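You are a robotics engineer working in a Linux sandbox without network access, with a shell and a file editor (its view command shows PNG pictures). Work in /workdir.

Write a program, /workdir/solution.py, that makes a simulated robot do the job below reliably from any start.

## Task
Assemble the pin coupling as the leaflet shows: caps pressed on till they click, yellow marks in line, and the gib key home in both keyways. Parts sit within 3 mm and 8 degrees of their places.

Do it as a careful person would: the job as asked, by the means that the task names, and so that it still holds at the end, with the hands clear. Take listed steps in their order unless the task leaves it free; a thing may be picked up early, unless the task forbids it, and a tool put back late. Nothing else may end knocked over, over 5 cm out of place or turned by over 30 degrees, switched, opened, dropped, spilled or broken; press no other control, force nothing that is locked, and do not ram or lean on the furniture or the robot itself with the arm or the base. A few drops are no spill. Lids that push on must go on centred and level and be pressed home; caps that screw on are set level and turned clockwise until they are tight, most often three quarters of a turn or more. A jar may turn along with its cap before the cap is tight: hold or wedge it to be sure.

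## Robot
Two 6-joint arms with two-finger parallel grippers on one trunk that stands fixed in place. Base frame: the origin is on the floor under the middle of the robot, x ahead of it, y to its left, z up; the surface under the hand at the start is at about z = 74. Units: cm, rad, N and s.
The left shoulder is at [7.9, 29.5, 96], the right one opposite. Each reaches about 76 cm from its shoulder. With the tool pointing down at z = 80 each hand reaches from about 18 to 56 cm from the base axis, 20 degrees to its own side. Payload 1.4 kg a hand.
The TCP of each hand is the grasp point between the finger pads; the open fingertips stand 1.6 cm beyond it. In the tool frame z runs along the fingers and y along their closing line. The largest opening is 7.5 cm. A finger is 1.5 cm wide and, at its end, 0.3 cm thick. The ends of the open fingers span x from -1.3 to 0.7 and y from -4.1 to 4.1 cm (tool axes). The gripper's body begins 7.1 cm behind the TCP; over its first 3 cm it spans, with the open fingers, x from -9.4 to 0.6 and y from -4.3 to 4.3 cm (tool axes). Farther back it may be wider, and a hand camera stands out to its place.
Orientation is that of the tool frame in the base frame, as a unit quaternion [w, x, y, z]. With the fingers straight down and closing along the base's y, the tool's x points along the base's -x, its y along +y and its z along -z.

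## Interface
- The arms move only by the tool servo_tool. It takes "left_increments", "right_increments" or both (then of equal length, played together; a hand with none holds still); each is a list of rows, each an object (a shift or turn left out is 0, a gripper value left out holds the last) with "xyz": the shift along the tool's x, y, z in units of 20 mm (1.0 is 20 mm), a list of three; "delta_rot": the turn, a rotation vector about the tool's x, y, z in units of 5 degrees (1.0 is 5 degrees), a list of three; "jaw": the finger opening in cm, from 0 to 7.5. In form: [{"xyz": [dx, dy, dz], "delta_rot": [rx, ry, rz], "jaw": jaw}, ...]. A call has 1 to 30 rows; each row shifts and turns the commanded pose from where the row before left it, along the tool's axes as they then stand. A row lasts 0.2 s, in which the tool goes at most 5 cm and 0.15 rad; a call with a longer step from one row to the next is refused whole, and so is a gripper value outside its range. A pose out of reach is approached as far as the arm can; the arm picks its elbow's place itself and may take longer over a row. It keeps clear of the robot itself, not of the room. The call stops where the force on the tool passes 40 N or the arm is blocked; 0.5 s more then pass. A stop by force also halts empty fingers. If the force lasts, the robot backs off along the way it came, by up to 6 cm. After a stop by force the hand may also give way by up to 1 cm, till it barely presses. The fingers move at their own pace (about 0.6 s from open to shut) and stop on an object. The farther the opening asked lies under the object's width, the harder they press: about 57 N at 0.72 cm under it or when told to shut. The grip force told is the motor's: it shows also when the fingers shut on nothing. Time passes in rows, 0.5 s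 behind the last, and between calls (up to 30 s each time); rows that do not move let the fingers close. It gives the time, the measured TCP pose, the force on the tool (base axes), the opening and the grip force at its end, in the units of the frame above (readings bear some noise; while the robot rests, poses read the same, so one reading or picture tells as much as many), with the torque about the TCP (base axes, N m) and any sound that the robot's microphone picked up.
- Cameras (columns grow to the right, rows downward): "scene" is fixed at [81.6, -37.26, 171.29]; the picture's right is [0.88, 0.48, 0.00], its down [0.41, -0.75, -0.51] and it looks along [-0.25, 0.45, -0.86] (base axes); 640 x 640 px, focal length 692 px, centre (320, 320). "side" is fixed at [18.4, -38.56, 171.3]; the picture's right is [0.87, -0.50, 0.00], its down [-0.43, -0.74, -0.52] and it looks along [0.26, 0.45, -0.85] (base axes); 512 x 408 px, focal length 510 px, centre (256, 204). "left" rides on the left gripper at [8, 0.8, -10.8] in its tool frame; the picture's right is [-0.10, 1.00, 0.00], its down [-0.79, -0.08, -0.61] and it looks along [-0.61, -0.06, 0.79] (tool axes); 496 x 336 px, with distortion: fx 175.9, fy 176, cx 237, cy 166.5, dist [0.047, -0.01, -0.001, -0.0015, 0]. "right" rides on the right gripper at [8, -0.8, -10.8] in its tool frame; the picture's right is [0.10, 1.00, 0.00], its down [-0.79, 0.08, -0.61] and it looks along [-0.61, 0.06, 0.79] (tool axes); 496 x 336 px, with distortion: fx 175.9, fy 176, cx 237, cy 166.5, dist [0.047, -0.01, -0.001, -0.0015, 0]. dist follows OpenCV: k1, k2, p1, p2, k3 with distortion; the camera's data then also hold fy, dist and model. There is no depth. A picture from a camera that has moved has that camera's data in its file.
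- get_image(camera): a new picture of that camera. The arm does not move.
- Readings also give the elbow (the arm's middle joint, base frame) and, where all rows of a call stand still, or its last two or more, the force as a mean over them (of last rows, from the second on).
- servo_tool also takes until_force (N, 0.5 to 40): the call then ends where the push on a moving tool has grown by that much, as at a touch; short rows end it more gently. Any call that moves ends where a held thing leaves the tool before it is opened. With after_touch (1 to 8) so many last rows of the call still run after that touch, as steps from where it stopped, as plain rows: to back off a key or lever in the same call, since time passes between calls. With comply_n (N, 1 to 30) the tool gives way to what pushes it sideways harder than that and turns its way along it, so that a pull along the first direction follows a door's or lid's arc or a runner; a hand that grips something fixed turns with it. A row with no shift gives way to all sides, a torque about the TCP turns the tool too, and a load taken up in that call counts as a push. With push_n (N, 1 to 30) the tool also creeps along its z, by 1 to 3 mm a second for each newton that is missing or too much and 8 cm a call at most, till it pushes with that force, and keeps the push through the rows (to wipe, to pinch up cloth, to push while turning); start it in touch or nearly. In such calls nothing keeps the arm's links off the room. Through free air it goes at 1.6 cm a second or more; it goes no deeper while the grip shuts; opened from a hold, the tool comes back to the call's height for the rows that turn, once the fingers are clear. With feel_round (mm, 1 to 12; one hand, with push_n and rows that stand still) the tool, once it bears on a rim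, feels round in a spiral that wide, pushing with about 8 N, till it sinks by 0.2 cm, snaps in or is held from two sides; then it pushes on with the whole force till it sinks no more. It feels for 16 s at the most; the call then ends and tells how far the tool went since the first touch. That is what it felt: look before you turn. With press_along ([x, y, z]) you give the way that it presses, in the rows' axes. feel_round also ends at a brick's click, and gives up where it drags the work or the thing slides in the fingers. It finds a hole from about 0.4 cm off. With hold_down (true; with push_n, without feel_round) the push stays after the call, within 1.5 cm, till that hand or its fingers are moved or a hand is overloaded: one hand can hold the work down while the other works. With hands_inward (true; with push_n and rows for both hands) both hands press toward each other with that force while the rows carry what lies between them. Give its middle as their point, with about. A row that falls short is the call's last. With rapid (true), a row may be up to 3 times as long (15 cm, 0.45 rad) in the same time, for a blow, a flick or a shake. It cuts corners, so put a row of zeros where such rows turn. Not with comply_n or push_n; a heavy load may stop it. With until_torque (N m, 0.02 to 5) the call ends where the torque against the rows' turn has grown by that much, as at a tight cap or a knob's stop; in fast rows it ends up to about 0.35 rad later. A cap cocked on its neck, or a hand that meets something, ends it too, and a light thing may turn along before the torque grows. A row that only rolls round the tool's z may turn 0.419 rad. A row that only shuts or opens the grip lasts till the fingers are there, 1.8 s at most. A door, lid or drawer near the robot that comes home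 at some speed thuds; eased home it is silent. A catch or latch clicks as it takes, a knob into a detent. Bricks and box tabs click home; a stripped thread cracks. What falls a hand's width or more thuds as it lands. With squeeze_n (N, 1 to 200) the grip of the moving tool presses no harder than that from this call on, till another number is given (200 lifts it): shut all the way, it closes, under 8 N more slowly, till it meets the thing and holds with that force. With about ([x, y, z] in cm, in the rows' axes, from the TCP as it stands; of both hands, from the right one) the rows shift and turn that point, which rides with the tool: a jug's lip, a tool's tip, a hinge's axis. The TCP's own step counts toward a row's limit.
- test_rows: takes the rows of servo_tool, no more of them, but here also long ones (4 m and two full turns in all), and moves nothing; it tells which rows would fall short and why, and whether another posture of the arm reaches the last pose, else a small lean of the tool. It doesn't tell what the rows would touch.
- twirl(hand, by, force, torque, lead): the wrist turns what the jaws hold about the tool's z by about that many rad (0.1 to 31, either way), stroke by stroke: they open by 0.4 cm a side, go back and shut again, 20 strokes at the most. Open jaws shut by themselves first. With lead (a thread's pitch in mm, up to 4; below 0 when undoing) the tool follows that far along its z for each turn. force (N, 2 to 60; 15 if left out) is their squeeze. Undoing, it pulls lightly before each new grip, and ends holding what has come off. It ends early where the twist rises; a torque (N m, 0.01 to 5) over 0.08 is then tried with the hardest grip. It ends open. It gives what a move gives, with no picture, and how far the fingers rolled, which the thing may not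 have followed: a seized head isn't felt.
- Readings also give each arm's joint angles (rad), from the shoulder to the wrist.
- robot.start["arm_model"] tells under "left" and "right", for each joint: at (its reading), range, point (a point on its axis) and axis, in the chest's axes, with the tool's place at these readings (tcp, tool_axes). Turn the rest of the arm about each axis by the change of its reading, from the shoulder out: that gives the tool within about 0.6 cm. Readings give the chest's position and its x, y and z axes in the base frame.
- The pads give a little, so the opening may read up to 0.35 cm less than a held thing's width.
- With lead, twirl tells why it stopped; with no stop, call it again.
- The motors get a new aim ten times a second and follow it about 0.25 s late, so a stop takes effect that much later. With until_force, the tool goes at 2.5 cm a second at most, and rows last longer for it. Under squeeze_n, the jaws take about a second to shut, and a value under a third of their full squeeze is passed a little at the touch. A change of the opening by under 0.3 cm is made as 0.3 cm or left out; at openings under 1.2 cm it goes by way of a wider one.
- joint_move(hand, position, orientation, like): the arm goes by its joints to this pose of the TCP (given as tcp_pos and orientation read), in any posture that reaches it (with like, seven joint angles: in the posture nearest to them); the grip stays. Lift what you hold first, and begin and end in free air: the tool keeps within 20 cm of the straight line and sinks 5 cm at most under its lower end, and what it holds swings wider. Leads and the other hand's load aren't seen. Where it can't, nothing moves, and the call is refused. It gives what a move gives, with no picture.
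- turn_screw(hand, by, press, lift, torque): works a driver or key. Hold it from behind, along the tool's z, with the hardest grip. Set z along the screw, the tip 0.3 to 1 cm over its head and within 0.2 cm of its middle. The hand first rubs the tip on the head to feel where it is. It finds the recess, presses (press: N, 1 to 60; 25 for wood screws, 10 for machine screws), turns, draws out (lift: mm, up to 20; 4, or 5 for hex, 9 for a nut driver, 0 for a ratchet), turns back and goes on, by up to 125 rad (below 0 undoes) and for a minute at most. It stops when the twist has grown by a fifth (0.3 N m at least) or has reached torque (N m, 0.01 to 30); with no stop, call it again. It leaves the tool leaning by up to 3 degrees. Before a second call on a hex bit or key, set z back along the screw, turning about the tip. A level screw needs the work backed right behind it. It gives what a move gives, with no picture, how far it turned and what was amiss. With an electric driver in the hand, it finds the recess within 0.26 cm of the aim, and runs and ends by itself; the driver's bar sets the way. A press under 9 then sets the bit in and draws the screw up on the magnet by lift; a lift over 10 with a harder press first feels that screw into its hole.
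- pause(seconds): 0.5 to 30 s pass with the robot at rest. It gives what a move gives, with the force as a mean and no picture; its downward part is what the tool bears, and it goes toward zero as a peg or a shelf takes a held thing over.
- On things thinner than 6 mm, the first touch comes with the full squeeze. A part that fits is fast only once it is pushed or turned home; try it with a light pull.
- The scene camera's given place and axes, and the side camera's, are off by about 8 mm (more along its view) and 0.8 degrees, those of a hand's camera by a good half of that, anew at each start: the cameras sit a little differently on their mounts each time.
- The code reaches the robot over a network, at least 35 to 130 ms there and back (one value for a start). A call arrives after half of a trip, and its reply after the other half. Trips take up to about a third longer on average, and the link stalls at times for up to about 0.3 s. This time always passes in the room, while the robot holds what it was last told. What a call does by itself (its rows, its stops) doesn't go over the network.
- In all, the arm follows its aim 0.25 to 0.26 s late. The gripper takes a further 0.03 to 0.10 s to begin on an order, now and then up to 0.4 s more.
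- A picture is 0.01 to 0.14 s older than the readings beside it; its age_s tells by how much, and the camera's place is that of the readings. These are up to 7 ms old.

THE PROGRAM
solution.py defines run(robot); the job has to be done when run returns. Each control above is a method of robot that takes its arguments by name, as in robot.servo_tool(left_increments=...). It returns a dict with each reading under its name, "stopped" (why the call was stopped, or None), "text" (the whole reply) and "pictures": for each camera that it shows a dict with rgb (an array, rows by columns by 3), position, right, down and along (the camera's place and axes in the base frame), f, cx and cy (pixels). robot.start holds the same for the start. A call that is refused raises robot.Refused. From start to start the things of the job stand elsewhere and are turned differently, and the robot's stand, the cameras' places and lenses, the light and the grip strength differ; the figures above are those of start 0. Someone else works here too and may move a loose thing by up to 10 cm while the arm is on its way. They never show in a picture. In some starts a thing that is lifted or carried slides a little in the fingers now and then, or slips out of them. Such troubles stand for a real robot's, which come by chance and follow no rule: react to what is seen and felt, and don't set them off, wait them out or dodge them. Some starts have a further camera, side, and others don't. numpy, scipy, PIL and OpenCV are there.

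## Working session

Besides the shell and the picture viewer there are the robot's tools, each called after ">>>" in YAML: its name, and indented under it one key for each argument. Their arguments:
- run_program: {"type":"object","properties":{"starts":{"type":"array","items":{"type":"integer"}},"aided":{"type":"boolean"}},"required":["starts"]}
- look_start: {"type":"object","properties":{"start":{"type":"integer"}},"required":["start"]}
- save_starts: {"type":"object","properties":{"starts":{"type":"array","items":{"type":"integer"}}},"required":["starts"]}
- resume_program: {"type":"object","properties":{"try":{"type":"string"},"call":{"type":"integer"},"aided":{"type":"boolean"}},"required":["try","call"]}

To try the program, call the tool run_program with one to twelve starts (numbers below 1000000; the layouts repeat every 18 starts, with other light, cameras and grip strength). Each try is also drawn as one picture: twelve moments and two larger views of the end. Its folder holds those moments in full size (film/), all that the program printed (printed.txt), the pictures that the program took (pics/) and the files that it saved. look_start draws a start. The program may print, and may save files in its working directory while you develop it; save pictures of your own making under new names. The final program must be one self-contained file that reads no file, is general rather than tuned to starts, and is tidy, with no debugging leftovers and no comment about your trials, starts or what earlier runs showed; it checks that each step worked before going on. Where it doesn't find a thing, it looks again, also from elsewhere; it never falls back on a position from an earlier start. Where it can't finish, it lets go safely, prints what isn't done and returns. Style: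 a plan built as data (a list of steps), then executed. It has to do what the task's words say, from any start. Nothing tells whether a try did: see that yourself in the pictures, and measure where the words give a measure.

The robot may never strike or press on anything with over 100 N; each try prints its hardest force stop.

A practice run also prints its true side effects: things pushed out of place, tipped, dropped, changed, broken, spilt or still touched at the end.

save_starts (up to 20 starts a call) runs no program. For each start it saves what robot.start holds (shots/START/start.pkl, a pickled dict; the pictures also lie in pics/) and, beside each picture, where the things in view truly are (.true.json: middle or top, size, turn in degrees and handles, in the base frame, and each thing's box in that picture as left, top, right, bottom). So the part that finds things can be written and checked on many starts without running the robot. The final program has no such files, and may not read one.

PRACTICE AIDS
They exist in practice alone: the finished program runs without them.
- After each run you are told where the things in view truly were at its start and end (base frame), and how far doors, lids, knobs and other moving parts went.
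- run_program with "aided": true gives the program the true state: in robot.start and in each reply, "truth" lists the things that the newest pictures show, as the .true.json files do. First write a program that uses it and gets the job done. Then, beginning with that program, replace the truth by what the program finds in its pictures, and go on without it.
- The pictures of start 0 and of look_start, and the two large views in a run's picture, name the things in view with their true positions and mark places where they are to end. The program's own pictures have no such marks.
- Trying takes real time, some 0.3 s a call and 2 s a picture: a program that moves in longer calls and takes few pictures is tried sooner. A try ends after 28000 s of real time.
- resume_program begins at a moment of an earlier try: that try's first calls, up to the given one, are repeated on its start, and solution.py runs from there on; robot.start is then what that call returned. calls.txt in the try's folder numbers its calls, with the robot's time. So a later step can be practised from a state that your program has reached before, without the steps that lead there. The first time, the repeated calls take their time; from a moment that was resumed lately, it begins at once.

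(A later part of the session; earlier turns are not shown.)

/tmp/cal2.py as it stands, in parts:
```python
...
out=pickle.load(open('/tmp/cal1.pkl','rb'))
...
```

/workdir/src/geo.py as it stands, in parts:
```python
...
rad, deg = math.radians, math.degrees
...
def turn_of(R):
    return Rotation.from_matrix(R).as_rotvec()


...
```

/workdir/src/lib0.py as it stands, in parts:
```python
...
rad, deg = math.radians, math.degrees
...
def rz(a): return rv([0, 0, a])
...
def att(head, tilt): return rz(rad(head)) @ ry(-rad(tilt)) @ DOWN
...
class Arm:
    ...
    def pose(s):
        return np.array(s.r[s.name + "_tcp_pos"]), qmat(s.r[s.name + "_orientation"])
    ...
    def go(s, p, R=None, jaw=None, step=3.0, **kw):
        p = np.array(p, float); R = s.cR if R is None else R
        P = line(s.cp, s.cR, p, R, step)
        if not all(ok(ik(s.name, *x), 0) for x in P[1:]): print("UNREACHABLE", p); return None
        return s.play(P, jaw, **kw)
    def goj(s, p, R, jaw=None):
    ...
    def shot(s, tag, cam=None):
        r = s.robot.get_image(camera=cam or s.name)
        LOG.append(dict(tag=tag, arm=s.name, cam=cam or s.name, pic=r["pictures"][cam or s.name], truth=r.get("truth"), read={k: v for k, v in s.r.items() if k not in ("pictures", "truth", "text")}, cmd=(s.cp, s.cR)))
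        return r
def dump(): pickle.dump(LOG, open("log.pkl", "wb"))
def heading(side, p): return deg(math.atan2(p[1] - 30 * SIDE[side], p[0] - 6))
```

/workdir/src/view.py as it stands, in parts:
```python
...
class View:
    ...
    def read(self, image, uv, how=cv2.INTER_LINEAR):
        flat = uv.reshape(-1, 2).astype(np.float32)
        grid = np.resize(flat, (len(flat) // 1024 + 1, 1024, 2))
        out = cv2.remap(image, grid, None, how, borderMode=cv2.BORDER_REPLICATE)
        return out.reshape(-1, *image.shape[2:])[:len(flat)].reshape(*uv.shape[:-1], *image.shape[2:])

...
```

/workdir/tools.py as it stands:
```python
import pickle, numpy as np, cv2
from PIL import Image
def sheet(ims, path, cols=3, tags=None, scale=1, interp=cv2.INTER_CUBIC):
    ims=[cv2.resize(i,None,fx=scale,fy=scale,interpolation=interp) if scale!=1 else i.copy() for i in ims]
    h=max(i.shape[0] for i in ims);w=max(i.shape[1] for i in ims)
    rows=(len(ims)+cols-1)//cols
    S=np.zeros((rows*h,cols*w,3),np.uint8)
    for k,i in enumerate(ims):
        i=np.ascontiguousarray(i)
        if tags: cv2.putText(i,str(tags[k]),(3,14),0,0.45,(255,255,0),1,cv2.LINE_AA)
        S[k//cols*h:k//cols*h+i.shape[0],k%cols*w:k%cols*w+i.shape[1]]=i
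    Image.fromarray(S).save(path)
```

```bash
cd /workdir; cat > /tmp/cal3.py <<'E'
exec(open('/tmp/cal2.py').read().split("if __name__")[0])
for s in (0,16):
    O=[o for o in out[s] if o['tag']=='fric' and o['arm']=='left']
    B=O[0]['told']@O[0]['rel']; M=inv(O[0]['told'])@O[0]['tool']; F=rz(rad(heading('left',B[:3,3])))
    print(s)
    for o in O[:37:(1 if s==0 else 2)]:
        true=B@inv(o['rel'])@M; read=o['told']@M
        print((o['cmd'][0]-O[0]['cmd'][0])@F*10,'read',(read[:3,3]-O[0]['tool'][:3,3])@F*10,'true-read',(true[:3,3]-read[:3,3])@F*10,np.degrees(turn_of(true[:3,:3]@read[:3,:3].T))@F)
E
python3 /tmp/cal3.py | cut -c1-130
```

```text
0
[0. 0. 0.] read [-0.  0. -0.] true-read [-0.  0.  0.] [-0.  0. -0.]
[ 1.   -0.03  0.  ] read [ 0.11  0.48 -1.9 ] true-read [-0.1  -0.5  -0.18] [0.02 0.09 0.03]
[ 2.   -0.06  0.  ] read [ 2.96  0.09 -0.87] true-read [-0.1  -0.31 -0.31] [ 0.03  0.07 -0.02]
[ 3.   -0.08  0.  ] read [ 2.97  0.1  -0.86] true-read [-0.05 -0.35 -0.34] [ 0.03  0.06 -0.04]
[ 4.   -0.11  0.  ] read [ 4.71 -0.19 -1.13] true-read [ 0.15 -0.25 -0.17] [0.07 0.09 0.05]
[ 3.   -0.08  0.  ] read [ 3.81  0.34 -2.01] true-read [-0.02 -0.65 -0.22] [ 0.02  0.05 -0.01]
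[ 2.   -0.06  0.  ] read [ 1.9  -0.42 -3.24] true-read [ 0.03 -0.02 -0.72] [0.06 0.17 0.08]
[ 1.   -0.03  0.  ] read [ 0.32 -0.26 -4.18] true-read [-0.27 -0.07 -0.66] [0.06 0.12 0.04]
[0. 0. 0.] read [-0.71  0.06 -4.43] true-read [-0.12 -0.3  -0.76] [ 0.04  0.1  -0.05]
[-1.    0.03  0.  ] read [-1.23  0.15 -4.59] true-read [-0.47 -0.37 -0.53] [ 0.05  0.14 -0.01]
[-2.    0.06  0.  ] read [-3.13  0.32 -3.96] true-read [-0.24 -0.52 -0.63] [0.08 0.12 0.02]
[-1.    0.03  0.  ] read [-2.4   0.04 -3.69] true-read [-0.17 -0.3  -0.18] [0.07 0.06 0.02]
[0. 0. 0.] read [-0.63 -0.19 -1.91] true-read [-0.07 -0.12 -0.44] [0.01 0.07 0.02]
[0.03 1.   0.  ] read [ 0.09  0.84 -1.89] true-read [-0.3  -1.21 -0.  ] [ 0.03  0.08 -0.09]
[0.06 2.   0.  ] read [-0.33  1.97 -1.75] true-read [ 0.11 -2.13 -0.2 ] [ 0.03  0.06 -0.19]
[0.08 3.   0.  ] read [-0.34  1.98 -1.77] true-read [ 0.07 -2.13 -0.24] [ 0.05  0.04 -0.15]
[0.11 4.   0.  ] read [-0.11  3.44 -1.89] true-read [-0.09 -2.33 -0.17] [ 0.1   0.06 -0.15]
[0.08 3.   0.  ] read [-0.12  3.45 -1.91] true-read [-0.12 -2.3  -0.17] [ 0.09  0.08 -0.11]
[0.06 2.   0.  ] read [-0.93  2.41 -2.55] true-read [ 0.03 -1.12 -0.27] [ 0.04  0.13 -0.03]
[0.03 1.   0.  ] read [-0.58  1.46 -2.56] true-read [-0.12 -0.24 -0.04] [0.08 0.11 0.1 ]
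[0. 0. 0.] read [-0.51  0.64 -2.31] true-read [-0.19  0.17 -0.24] [0.04 0.16 0.13]
[-0.03 -1.    0.  ] read [-0.18 -0.4  -1.87] true-read [-0.16  0.25 -0.34] [-0.01  0.09  0.02]
[-0.06 -2.    0.  ] read [-0.29 -1.49 -2.14] true-read [-0.11  0.27 -0.29] [0.06 0.06 0.07]
[-0.03 -1.    0.  ] read [-0.26 -1.22 -1.9 ] true-read [-0.12 -0.02 -0.51] [ 0.05  0.09 -0.  ]
[0. 0. 0.] read [-0.08  0.4  -2.45] true-read [-0.32 -1.61 -0.28] [ 0.04  0.09 -0.11]
[0. 0. 1.] read [ 0.29  0.45 -2.03] true-read [-0.52 -1.71 -0.51] [ 0.06  0.11 -0.11]
[0. 0. 2.] read [ 0.3   0.46 -2.  ] true-read [-0.47 -1.69 -0.49] [ 0.05  0.09 -0.13]
[0. 0. 3.] read [-0.15  0.39 -1.3 ] true-read [-0.25 -1.54 -1.  ] [ 0.02  0.15 -0.14]
[0. 0. 4.] read [-0.1   0.01 -0.36] true-read [-0.35 -1.16 -0.84] [ 0.01  0.17 -0.13]
[0. 0. 3.] read [ 0.46  0.15 -0.11] true-read [-0.32 -1.4  -0.55] [ 0.04  0.09 -0.14]
[0. 0. 2.] read [ 0.45  0.17 -0.35] true-read [-0.24 -1.42 -0.23] [ 0.02  0.11 -0.1 ]
[0. 0. 1.] read [ 0.38  0.25 -0.32] true-read [-0.15 -1.49 -0.3 ] [ 0.04  0.05 -0.12]
[0. 0. 0.] read [ 0.33  0.51 -1.34] true-read [-0.13 -1.66 -0.01] [ 0.01  0.01 -0.18]
[ 0.  0. -1.] read [-0.12 -0.38 -2.16] true-read [-0.19 -0.82 -0.18] [ 0.05  0.1  -0.  ]
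[ 0.  0. -2.] read [-0.32 -0.11 -2.84] true-read [-0.02 -1.1  -0.15] [ 0.08  0.07 -0.04]
[ 0.  0. -1.] read [-0.27  0.06 -2.85] true-read [-0.13 -1.22 -0.2 ] [ 0.06  0.07 -0.08]
[0. 0. 0.] read [-0.2   0.22 -2.7 ] true-read [-0.22 -1.43 -0.41] [ 0.09  0.07 -0.07]
16
[0. 0. 0.] read [-0. -0.  0.] true-read [ 0. -0.  0.] [ 0.  0. -0.]
[2.   0.01 0.  ] read [-0.01 -0.22 -1.74] true-read [-0.12  0.26 -0.25] [ 0.03 -0.02  0.04]
[4.   0.02 0.  ] read [ 2.84 -0.05 -1.47] true-read [-0.11  0.05 -0.4 ] [ 0.04 -0.02 -0.02]
[2.   0.01 0.  ] read [ 0.76  0.07 -3.77] true-read [-0.31 -0.01 -0.55] [0.08 0.08 0.02]
[0. 0. 0.] read [-2.56 -0.39 -4.46] true-read [-0.4   0.48 -0.83] [0.05 0.1  0.05]
[-2.   -0.01  0.  ] read [-4.55 -0.34 -5.16] true-read [-0.55  0.42 -0.58] [0.06 0.07 0.09]
[0. 0. 0.] read [-1.37 -0.11 -2.72] true-read [-0.27  0.09 -0.42] [ 0.02  0.02 -0.01]
[-0.01  2.    0.  ] read [-0.95  2.4  -2.73] true-read [-0.2  -1.79  0.17] [ 0.08  0.01 -0.2 ]
[-0.02  4.    0.  ] read [-0.86  3.65 -3.01] true-read [-0.15 -1.45 -0.03] [ 0.19  0.08 -0.08]
[-0.01  2.    0.  ] read [-0.7   1.71 -2.77] true-read [-0.19  0.57 -0.17] [0.12 0.05 0.02]
[0. 0. 0.] read [-0.85  0.57 -2.5 ] true-read [-0.07  0.9  -0.46] [ 0.08  0.04 -0.02]
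[ 0.01 -2.    0.  ] read [-0.11 -1.82 -2.01] true-read [-0.21  0.59 -0.65] [-0.04 -0.01 -0.01]
[0. 0. 0.] read [ 0.14 -0.87 -1.62] true-read [-0.09 -0.48 -0.78] [ 0.01  0.05 -0.15]
[0. 0. 2.] read [-0.03 -0.48 -0.63] true-read [ 0.02 -0.86 -0.68] [-0.02  0.04 -0.21]
[0. 0. 4.] read [-0.12 -0.71 -0.07] true-read [-0.21 -0.65 -0.91] [-0.01  0.07 -0.15]
[0. 0. 2.] read [-1.27 -0.86 -1.28] true-read [-0.26 -0.47 -0.56] [ 0.04  0.05 -0.13]
[0. 0. 0.] read [-1.71 -1.02 -3.07] true-read [-0.16 -0.31 -0.2 ] [ 0.07  0.1  -0.04]
[ 0.  0. -2.] read [-1.68 -0.8  -4.4 ] true-read [-0.02 -0.45 -0.03] [-0.03  0.01 -0.17]
[0. 0. 0.] read [-0.57 -0.84 -3.2 ] true-read [-0.24 -0.51 -0.45] [ 0.09  0.07 -0.07]
```

```bash
cd /workdir
python3 - <<'E'
exec(open('/workdir/ana.py').read())
L=pickle.load(open('runs/005_start13/log.pkl','rb'))
J=[l for l in L if l['tag']=='jaw' and l['arm']=='left']
sheet([(255*(l['pic']['rgb'][::-1,::-1][40:205,105:395]/255.)**0.6).astype(np.uint8) for l in (J[0],J[2],J[3],J[4])],'v/a.png',2,scale=2.6)
E
```

```text
(no output)
```

View /workdir/v/a.png

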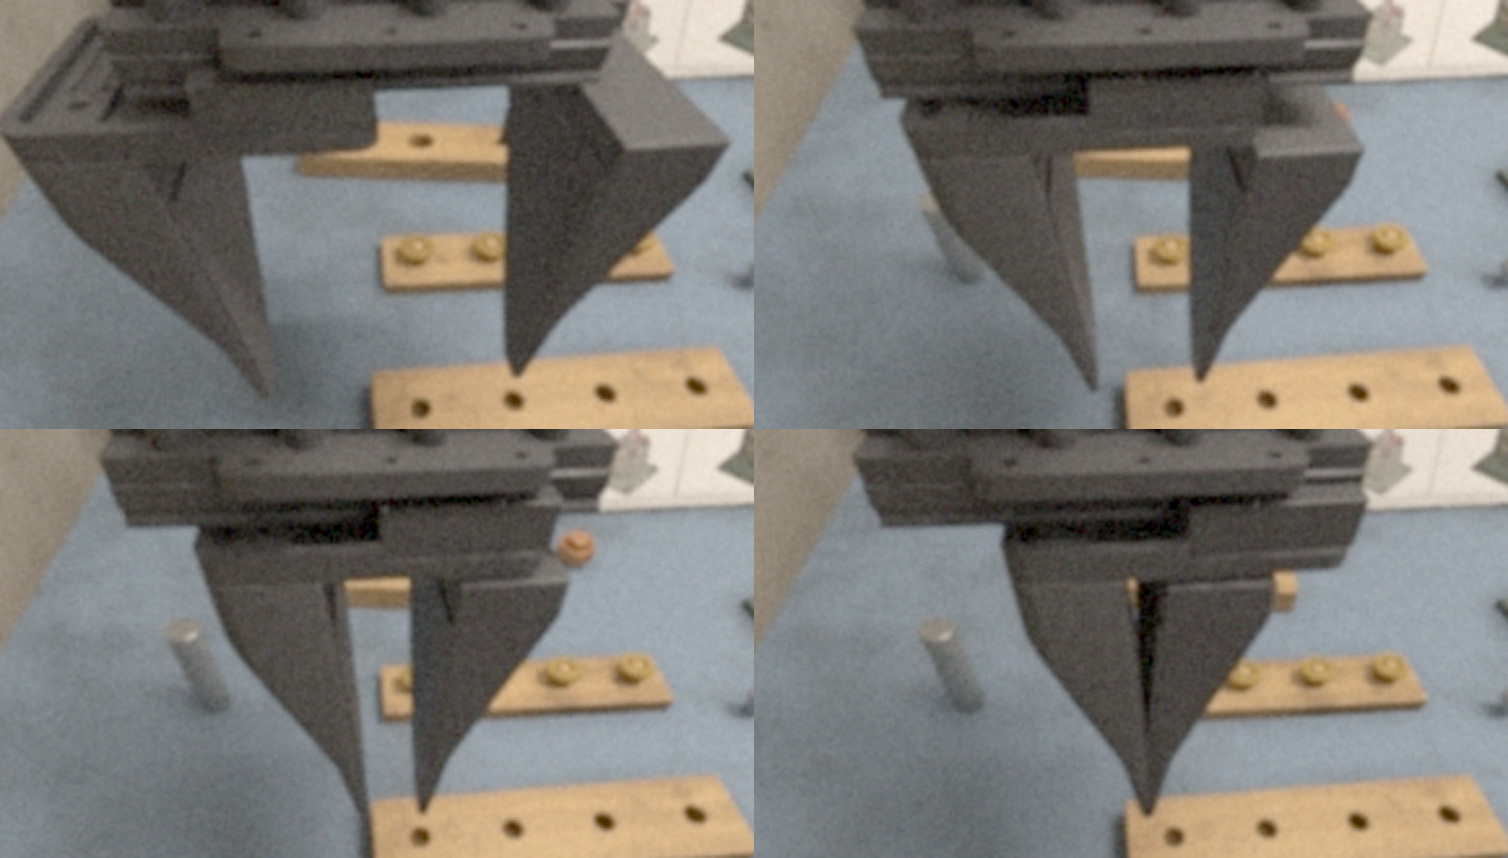

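```bash
cd /workdir; cat > src/e4.py <<'E'
import sys,io
def run(robot):
    so=sys.stdout; sys.stdout=open("log.txt","w")
    B=np.array([46,3.9])
    L=Arm(robot,"left"); R=Arm(robot,"right")
    R.goj([30,-25,97],att(0,0))
    L.goj([*B,90],att(-33,20),jaw=0); L.go([*B,83]); L.shot("hold")
    for h,az,dist,tilt,z in ((57,57,23,35,84),(20,57,18,35,84),(15,57,15,35,83),(10,57,14,40,82),(20,30,22,35,84),(0,30,17,35,84)):
        A=att(h,tilt); cam=np.r_[B-dist*np.array([math.cos(rad(az)),math.sin(rad(az))]),0]
        p=cam-A@[8,-.8,-10.8]; p[2]=z
        if R.cp[2]>90: R.goj(p+[0,-4,3],A,jaw=7.5)
        R.go(p,A,jaw=7.5 if h==57 else 0)
        if np.linalg.norm(R.pose()[0]-p)>0.6: R.cp,R.cR=R.pose()
        R.shot("obs")
    L.go(L.cp,jaw=3); R.shot("obs"); L.shot("hold"); L.go(L.cp,jaw=0)
    R.go(R.cp+[-3,-8,3]); R.goj([30,-30,97],att(0,0))
    for tilt in (20,35,5):
        L.go([B[0]-3,B[1],82.5],att(-33,tilt)); L.shot("pre")
        r=L.go(L.cp-[0,0,3],step=0.2,until_force=3); print(r["text"]); L.shot("touch")
        L.go(L.cp); L.go(L.cp); L.cp,L.cR=L.pose()
        for k in range(3): L.go(L.cp-[0,0,0.3],step=0.15)
        L.shot("press")
        r=L.go(L.cp+[0,0,2]); L.shot("up")
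    dump(); sys.stdout.close(); sys.stdout=so
E
cat src/lib0.py src/e4.py > solution.py
```

```text
(no output)
```

>>> run_program:
  starts: [16]

```text
start 16: the program ran to its end; ended at 48 s after 59 calls; force stops 0; side effects: none; picture: runs/006_start16/film.png
truly, at the start (base frame, cm): drive pin middle [60.3, 24.1, 76.2], turned 174.0 degrees; brass pin washer middle [41.9, 36.3, 76.2], turned -89.0 degrees; rubber buffer middle [38.0, -8.7, 74.8], turned -106.0 degrees; drive pin middle [55.5, 8.9, 76.2], turned -114.0 degrees; brass pin washer middle [42.0, 31.5, 76.2], turned -89.0 degrees; rubber buffer middle [50.8, -23.9, 74.8], turned -56.0 degrees; drive pin middle [27.3, 8.1, 76.2], turned -100.0 degrees; brass pin washer middle [42.1, 26.7, 76.2], turned -89.0 degrees; rubber buffer middle [33.8, 6.1, 74.8], turned 73.0 degrees; drive pin middle [43.6, -5.8, 76.2], turned -156.0 degrees; brass pin washer middle [42.1, 21.9, 76.2], turned -89.0 degrees; rubber buffer middle [35.1, -45.7, 74.8], turned 160.0 degrees; centring piece middle [60.6, 13.4, 75.1], turned -29.0 degrees; upper coupling half middle [57.2, -7.1, 75.7], turned -134.0 degrees; keywayed shaft middle [57.1, 44.9, 77.1], turned 53.0 degrees; gib key middle [50.3, 23.9, 76.5], turned -97.0 degrees
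truly, at the end (base frame, cm): drive pin middle [60.3, 24.1, 76.2], turned 174.0 degrees; rubber buffer middle [38.0, -8.7, 74.8], turned -106.0 degrees; drive pin middle [55.5, 8.9, 76.2], turned -114.0 degrees; brass pin washer middle [42.0, 31.5, 76.2], turned -89.0 degrees; rubber buffer middle [50.8, -23.9, 74.8], turned -56.0 degrees; drive pin middle [27.3, 8.1, 76.2], turned -100.0 degrees; brass pin washer middle [42.1, 26.7, 76.2], turned -89.0 degrees; rubber buffer middle [33.8, 6.1, 74.8], turned 73.0 degrees; drive pin middle [43.6, -5.8, 76.2], turned -156.0 degrees; brass pin washer middle [42.1, 21.9, 76.2], turned -89.0 degrees; rubber buffer middle [35.1, -45.7, 74.8], turned 160.0 degrees; centring piece middle [60.6, 13.4, 75.1], turned -29.0 degrees; upper coupling half middle [57.2, -7.1, 75.7], turned -134.0 degrees; keywayed shaft middle [57.1, 44.9, 77.1], turned 53.0 degrees; gib key middle [50.3, 23.9, 76.5], turned -97.0 degrees; red retaining cap middle [33.2, -7.4, 74.5], turned 43.0 degrees
```

```bash
cd /workdir; grep -E "^(left|right) t|stop|ouch" runs/006_start16/log.txt | cut -c1-170; python3 - <<'E'
exec(open('/workdir/ana.py').read())
L=pickle.load(open('runs/006_start16/log.pkl','rb'))
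sheet([(255*(l['pic']['rgb'][::-1,::-1]/255.)**0.7).astype(np.uint8) for l in L if l['tag']=='obs'][:6],'v/a.png',3)
E
```

```text
right t 1.8 cmd [ 30. -25.  97.] err [-0.06 -0.07  0.02] rot [-0.23  0.   -0.23] F [1.8, 0.8, 1.6] 7.5 None
left t 4.0 cmd [46.   3.9 90. ] err [-0.33 -0.06  0.24] rot [-0.16  0.24  0.17] F [0.6, -1.5, 1.1] 0.0 None
left t 5.2 cmd [46.   3.9 83. ] err [-0.23  0.15  0.2 ] rot [-0.19  0.13  0.17] F [-0.9, 0.2, 0.7] 0.0 None
right t 7.9 cmd [39.75 -8.26 87.  ] err [0.09 0.02 0.22] rot [-0.23  0.15 -0.59] F [-0.3, 0.1, 0.8] 7.5 None
right t 8.9 cmd [39.75 -4.26 84.  ] err [ 0.02 -0.09  0.09] rot [-0.19  0.17  0.12] F [-2.0, -1.1, 1.1] 7.5 None
right t 10.8 cmd [47.9  -6.08 84.  ] err [-0.37 -0.08 -0.06] rot [-0.45  0.74  0.92] F [-3.2, -1.5, -0.2] 0.0 None
right t 11.7 cmd [49.94 -4.61 83.  ] err [-2.21 -1.49  0.94] rot [-0.18  0.57  5.27] F [-2.7, -1.5, 0.2] 0.0 None
right t 12.6 cmd [51.11 -4.78 82.  ] err [-3.15 -1.32  1.89] rot [-1.42  5.31 10.15] F [-2.6, -1.4, 0.9] 0.0 None
right t 14.1 cmd [38.65 -1.99 84.  ] err [ 0.25 -0.1  -0.45] rot [-0.1  -0.09 -0.48] F [1.4, 1.7, -0.8] 0.0 None
right t 15.1 cmd [44.03 -3.8  84.  ] err [-4.28  1.63 -0.21] rot [ 0.05 -0.66 16.66] F [-1.3, -0.4, 0.6] 0.0 None
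left t 16.2 cmd [46.   3.9 83. ] err [-0.17  0.44 -0.2 ] rot [ 0.54  0.01 -0.07] F [1.1, -1.4, -0.4] 2.99 None
left t 17.4 cmd [46.   3.9 83. ] err [-0.09  0.32 -0.07] rot [ 0.61 -0.13 -0.05] F [-0.2, 0.5, -0.8] 0.0 None
right t 18.8 cmd [ 36.75 -10.17  86.79] err [ 0.09 -0.13  0.01] rot [ 0.21 -0.19 -0.55] F [2.1, 2.2, -0.1] 0.0 None
right t 20.8 cmd [ 30. -30.  97.] err [-0.1  -0.24  0.17] rot [-0.23  0.11 -0.46] F [1.0, -0.6, -0.2] 0.0 None
left t 21.8 cmd [43.   3.9 82.5] err [-0.25 -0.06 -0.29] rot [ 0.21  0.34 -0.38] F [3.6, -2.3, -0.6] 0.0 None
left t 23.4 cmd [43.   3.9 79.5] err [-0.13 -0.14  2.39] rot [-0.02  0.06 -0.27] F [-1.8, 1.7, -0.4] 0.0 stopped in row 5 (left hand): the force on the tool changed by as
stopped in row 5 (left hand): the force on the tool changed by as much as was asked; the commanded pose now lies on the row's line, as far along as the tool got
left t 24.3 cmd [43.   3.9 79.5] err [-0.06 -0.09  2.45] rot [-0.02  0.06 -0.27] F [-0.1, 0.4, -1.7] 0.0 None
left t 25.1 cmd [43.   3.9 79.5] err [-0.06 -0.1   2.45] rot [-0.02  0.06 -0.27] F [-1.6, 0.7, -0.5] 0.0 None
left t 26.1 cmd [42.94  3.8  81.65] err [0.02 0.02 0.25] rot [ 0.09 -0.03  0.13] F [-2.1, 2.1, -0.7] 0.0 None
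left t 27.1 cmd [42.94  3.8  81.35] err [0.04 0.08 0.36] rot [0.12 0.08 0.12] F [-0.6, -0.7, 0.5] 0.0 None
left t 28.1 cmd [42.94  3.8  81.05] err [-0.07  0.1   0.29] rot [0.12 0.08 0.12] F [0.3, 0.4, 0.9] 0.0 None
left t 29.1 cmd [42.94  3.8  83.05] err [-0.25  0.23 -0.03] rot [-0.02  0.01  0.11] F [3.1, -1.8, -2.0] 0.0 None
left t 30.4 cmd [43.   3.9 82.5] err [-0.05  0.21  0.03] rot [0.1  0.41 0.23] F [2.6, -1.4, -0.3] 0.0 None
left t 33.2 cmd [43.   3.9 79.5] err [-0.01  0.11  1.5 ] rot [-0.11  0.2   0.29] F [0.3, 0.0, -0.9] 0.0 stopped in row 11 (left hand): the force on the tool changed by as
stopped in row 11 (left hand): the force on the tool changed by as much as was asked; the commanded pose now lies on the row's line, as far along as the tool got
left t 34.1 cmd [43.   3.9 79.5] err [0.01 0.11 1.5 ] rot [-0.11  0.2   0.29] F [-0.3, 0.1, 0.7] 0.0 None
left t 35.0 cmd [43.   3.9 79.5] err [0.01 0.11 1.5 ] rot [-0.14  0.1   0.3 ] F [-0.9, 0.9, -0.9] 0.0 None
left t 36.0 cmd [43.01  4.01 80.7 ] err [0.03 0.01 0.16] rot [ 0.03  0.1  -0.01] F [-0.7, 0.0, 0.4] 0.0 None
left t 37.0 cmd [43.01  4.01 80.4 ] err [-0.03  0.04  0.32] rot [ 0.03  0.1  -0.01] F [-4.0, 1.6, 7.2] 0.0 None
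left t 38.0 cmd [43.01  4.01 80.1 ] err [-0.02  0.06  0.55] rot [-0.02  0.04  0.14] F [-5.4, 4.8, 14.1] 0.0 None
left t 38.9 cmd [43.01  4.01 82.1 ] err [ 0.    0.1  -0.11] rot [-0.03  0.01  0.1 ] F [-0.1, 0.1, -1.5] 0.0 None
left t 40.6 cmd [43.   3.9 82.5] err [0.11 0.02 0.07] rot [ 0.25 -0.58 -0.25] F [-4.2, 2.2, 0.1] 0.0 None
left t 42.1 cmd [43.   3.9 79.5] err [0.08 0.1  2.64] rot [ 0.28 -0.47 -0.26] F [-1.7, 0.6, -0.8] 0.0 stopped in row 4 (left hand): the force on the tool changed by as mu
stopped in row 4 (left hand): the force on the tool changed by as much as was asked; the commanded pose now lies on the row's line, as far along as the tool got
left t 43.0 cmd [43.   3.9 79.5] err [ 0.13 -0.01  2.75] rot [ 0.25 -0.58 -0.25] F [-1.7, 1.9, -0.6] 0.0 None
left t 43.8 cmd [43.   3.9 79.5] err [ 0.13 -0.01  2.76] rot [ 0.25 -0.58 -0.25] F [-2.0, 1.5, -0.8] 0.0 None
left t 44.8 cmd [43.13  3.89 81.96] err [-0.15  0.12  0.01] rot [ 0.07  0.22 -0.  ] F [1.2, -0.1, 0.7] 0.0 None
left t 45.8 cmd [43.13  3.89 81.66] err [-0.16  0.06  0.06] rot [ 0.07  0.22 -0.  ] F [1.2, -0.6, 1.4] 0.0 None
left t 46.9 cmd [43.13  3.89 81.36] err [-0.07  0.05  0.17] rot [ 0.07  0.22 -0.  ] F [-1.4, 1.1, 0.6] 0.0 None
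left t 47.8 cmd [43.13  3.89 83.36] err [ 0.03 -0.01 -0.16] rot [0.21 0.3  0.  ] F [-0.6, 0.2, -1.3] 0.0 None
```

View /workdir/v/a.png

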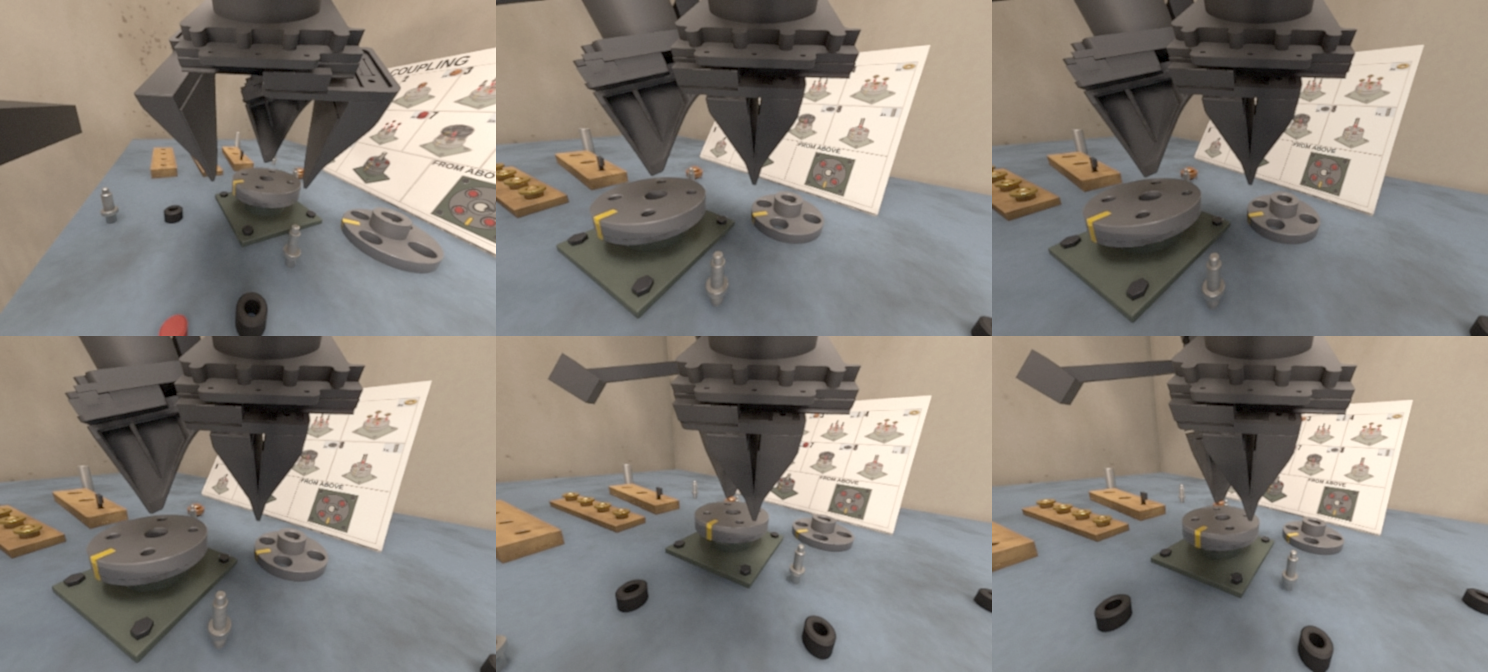

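```bash
cd /workdir && ls -la . src runs v 2>/dev/null | head -80
```

```text
.:
total 56
drwxr-xr-x  8 agent agent 4096 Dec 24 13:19 .
drwxr-xr-x 22 root  root  4096 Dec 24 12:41 ..
-rw-r--r--  1 agent agent 7395 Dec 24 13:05 ana.py
drwxr-xr-x  2 agent agent 4096 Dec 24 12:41 pics
drwxr-xr-x 10 agent agent 4096 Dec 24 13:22 runs
drwxr-xr-x 20 agent agent 4096 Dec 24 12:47 shots
-rw-r--r--  1 agent agent 5546 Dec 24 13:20 solution.py
drwxr-xr-x  2 agent agent 4096 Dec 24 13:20 src
drwxr-xr-x  3 agent agent 4096 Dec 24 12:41 start0
-rw-r--r--  1 agent agent  634 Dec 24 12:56 tools.py
drwxr-xr-x  2 agent agent 4096 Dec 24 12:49 v

runs:
total 40
drwxr-xr-x 10 agent agent 4096 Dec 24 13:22 .
drwxr-xr-x  8 agent agent 4096 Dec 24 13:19 ..
drwxr-xr-x  3 agent agent 4096 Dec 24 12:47 002_start1
drwxr-xr-x  4 agent agent 4096 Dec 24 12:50 003_start0
drwxr-xr-x  4 agent agent 4096 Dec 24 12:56 004_start0
drwxr-xr-x  4 agent agent 4096 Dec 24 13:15 005_start0
drwxr-xr-x  4 agent agent 4096 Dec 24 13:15 005_start13
drwxr-xr-x  4 agent agent 4096 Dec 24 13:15 005_start16
drwxr-xr-x  4 agent agent 4096 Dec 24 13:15 005_start6
drwxr-xr-x  4 agent agent 4096 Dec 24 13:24 006_start16

src:
total 56
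drwxr-xr-x 2 agent agent 4096 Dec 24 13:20 .
drwxr-xr-x 8 agent agent 4096 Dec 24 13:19 ..
-rw-r--r-- 1 agent agent  590 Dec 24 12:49 e1.py
-rw-r--r-- 1 agent agent 1369 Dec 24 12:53 e2.py
-rw-r--r-- 1 agent agent 1654 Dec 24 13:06 e3.py
-rw-r--r-- 1 agent agent 1214 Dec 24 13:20 e4.py
-rw-r--r-- 1 agent agent 1327 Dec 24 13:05 geo.py
-rw-r--r-- 1 agent agent 4332 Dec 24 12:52 lib0.py
-rw-r--r-- 1 agent agent 5486 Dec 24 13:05 shape.py
-rw-r--r-- 1 agent agent 8385 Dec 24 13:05 view.py

v:
total 11496
drwxr-xr-x 2 agent agent    4096 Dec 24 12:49 .
drwxr-xr-x 8 agent agent    4096 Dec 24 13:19 ..
-rw-r--r-- 1 agent agent 1139625 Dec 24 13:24 a.png
-rw-r--r-- 1 agent agent 2458371 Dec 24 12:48 scenes0.png
-rw-r--r-- 1 agent agent 2405731 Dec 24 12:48 scenes1.png
-rw-r--r-- 1 agent agent 2232176 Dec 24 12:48 scenes2.png
-rw-r--r-- 1 agent agent 2264273 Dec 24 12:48 scenes3.png
-rw-r--r-- 1 agent agent 1252893 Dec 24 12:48 scenes4.png
```

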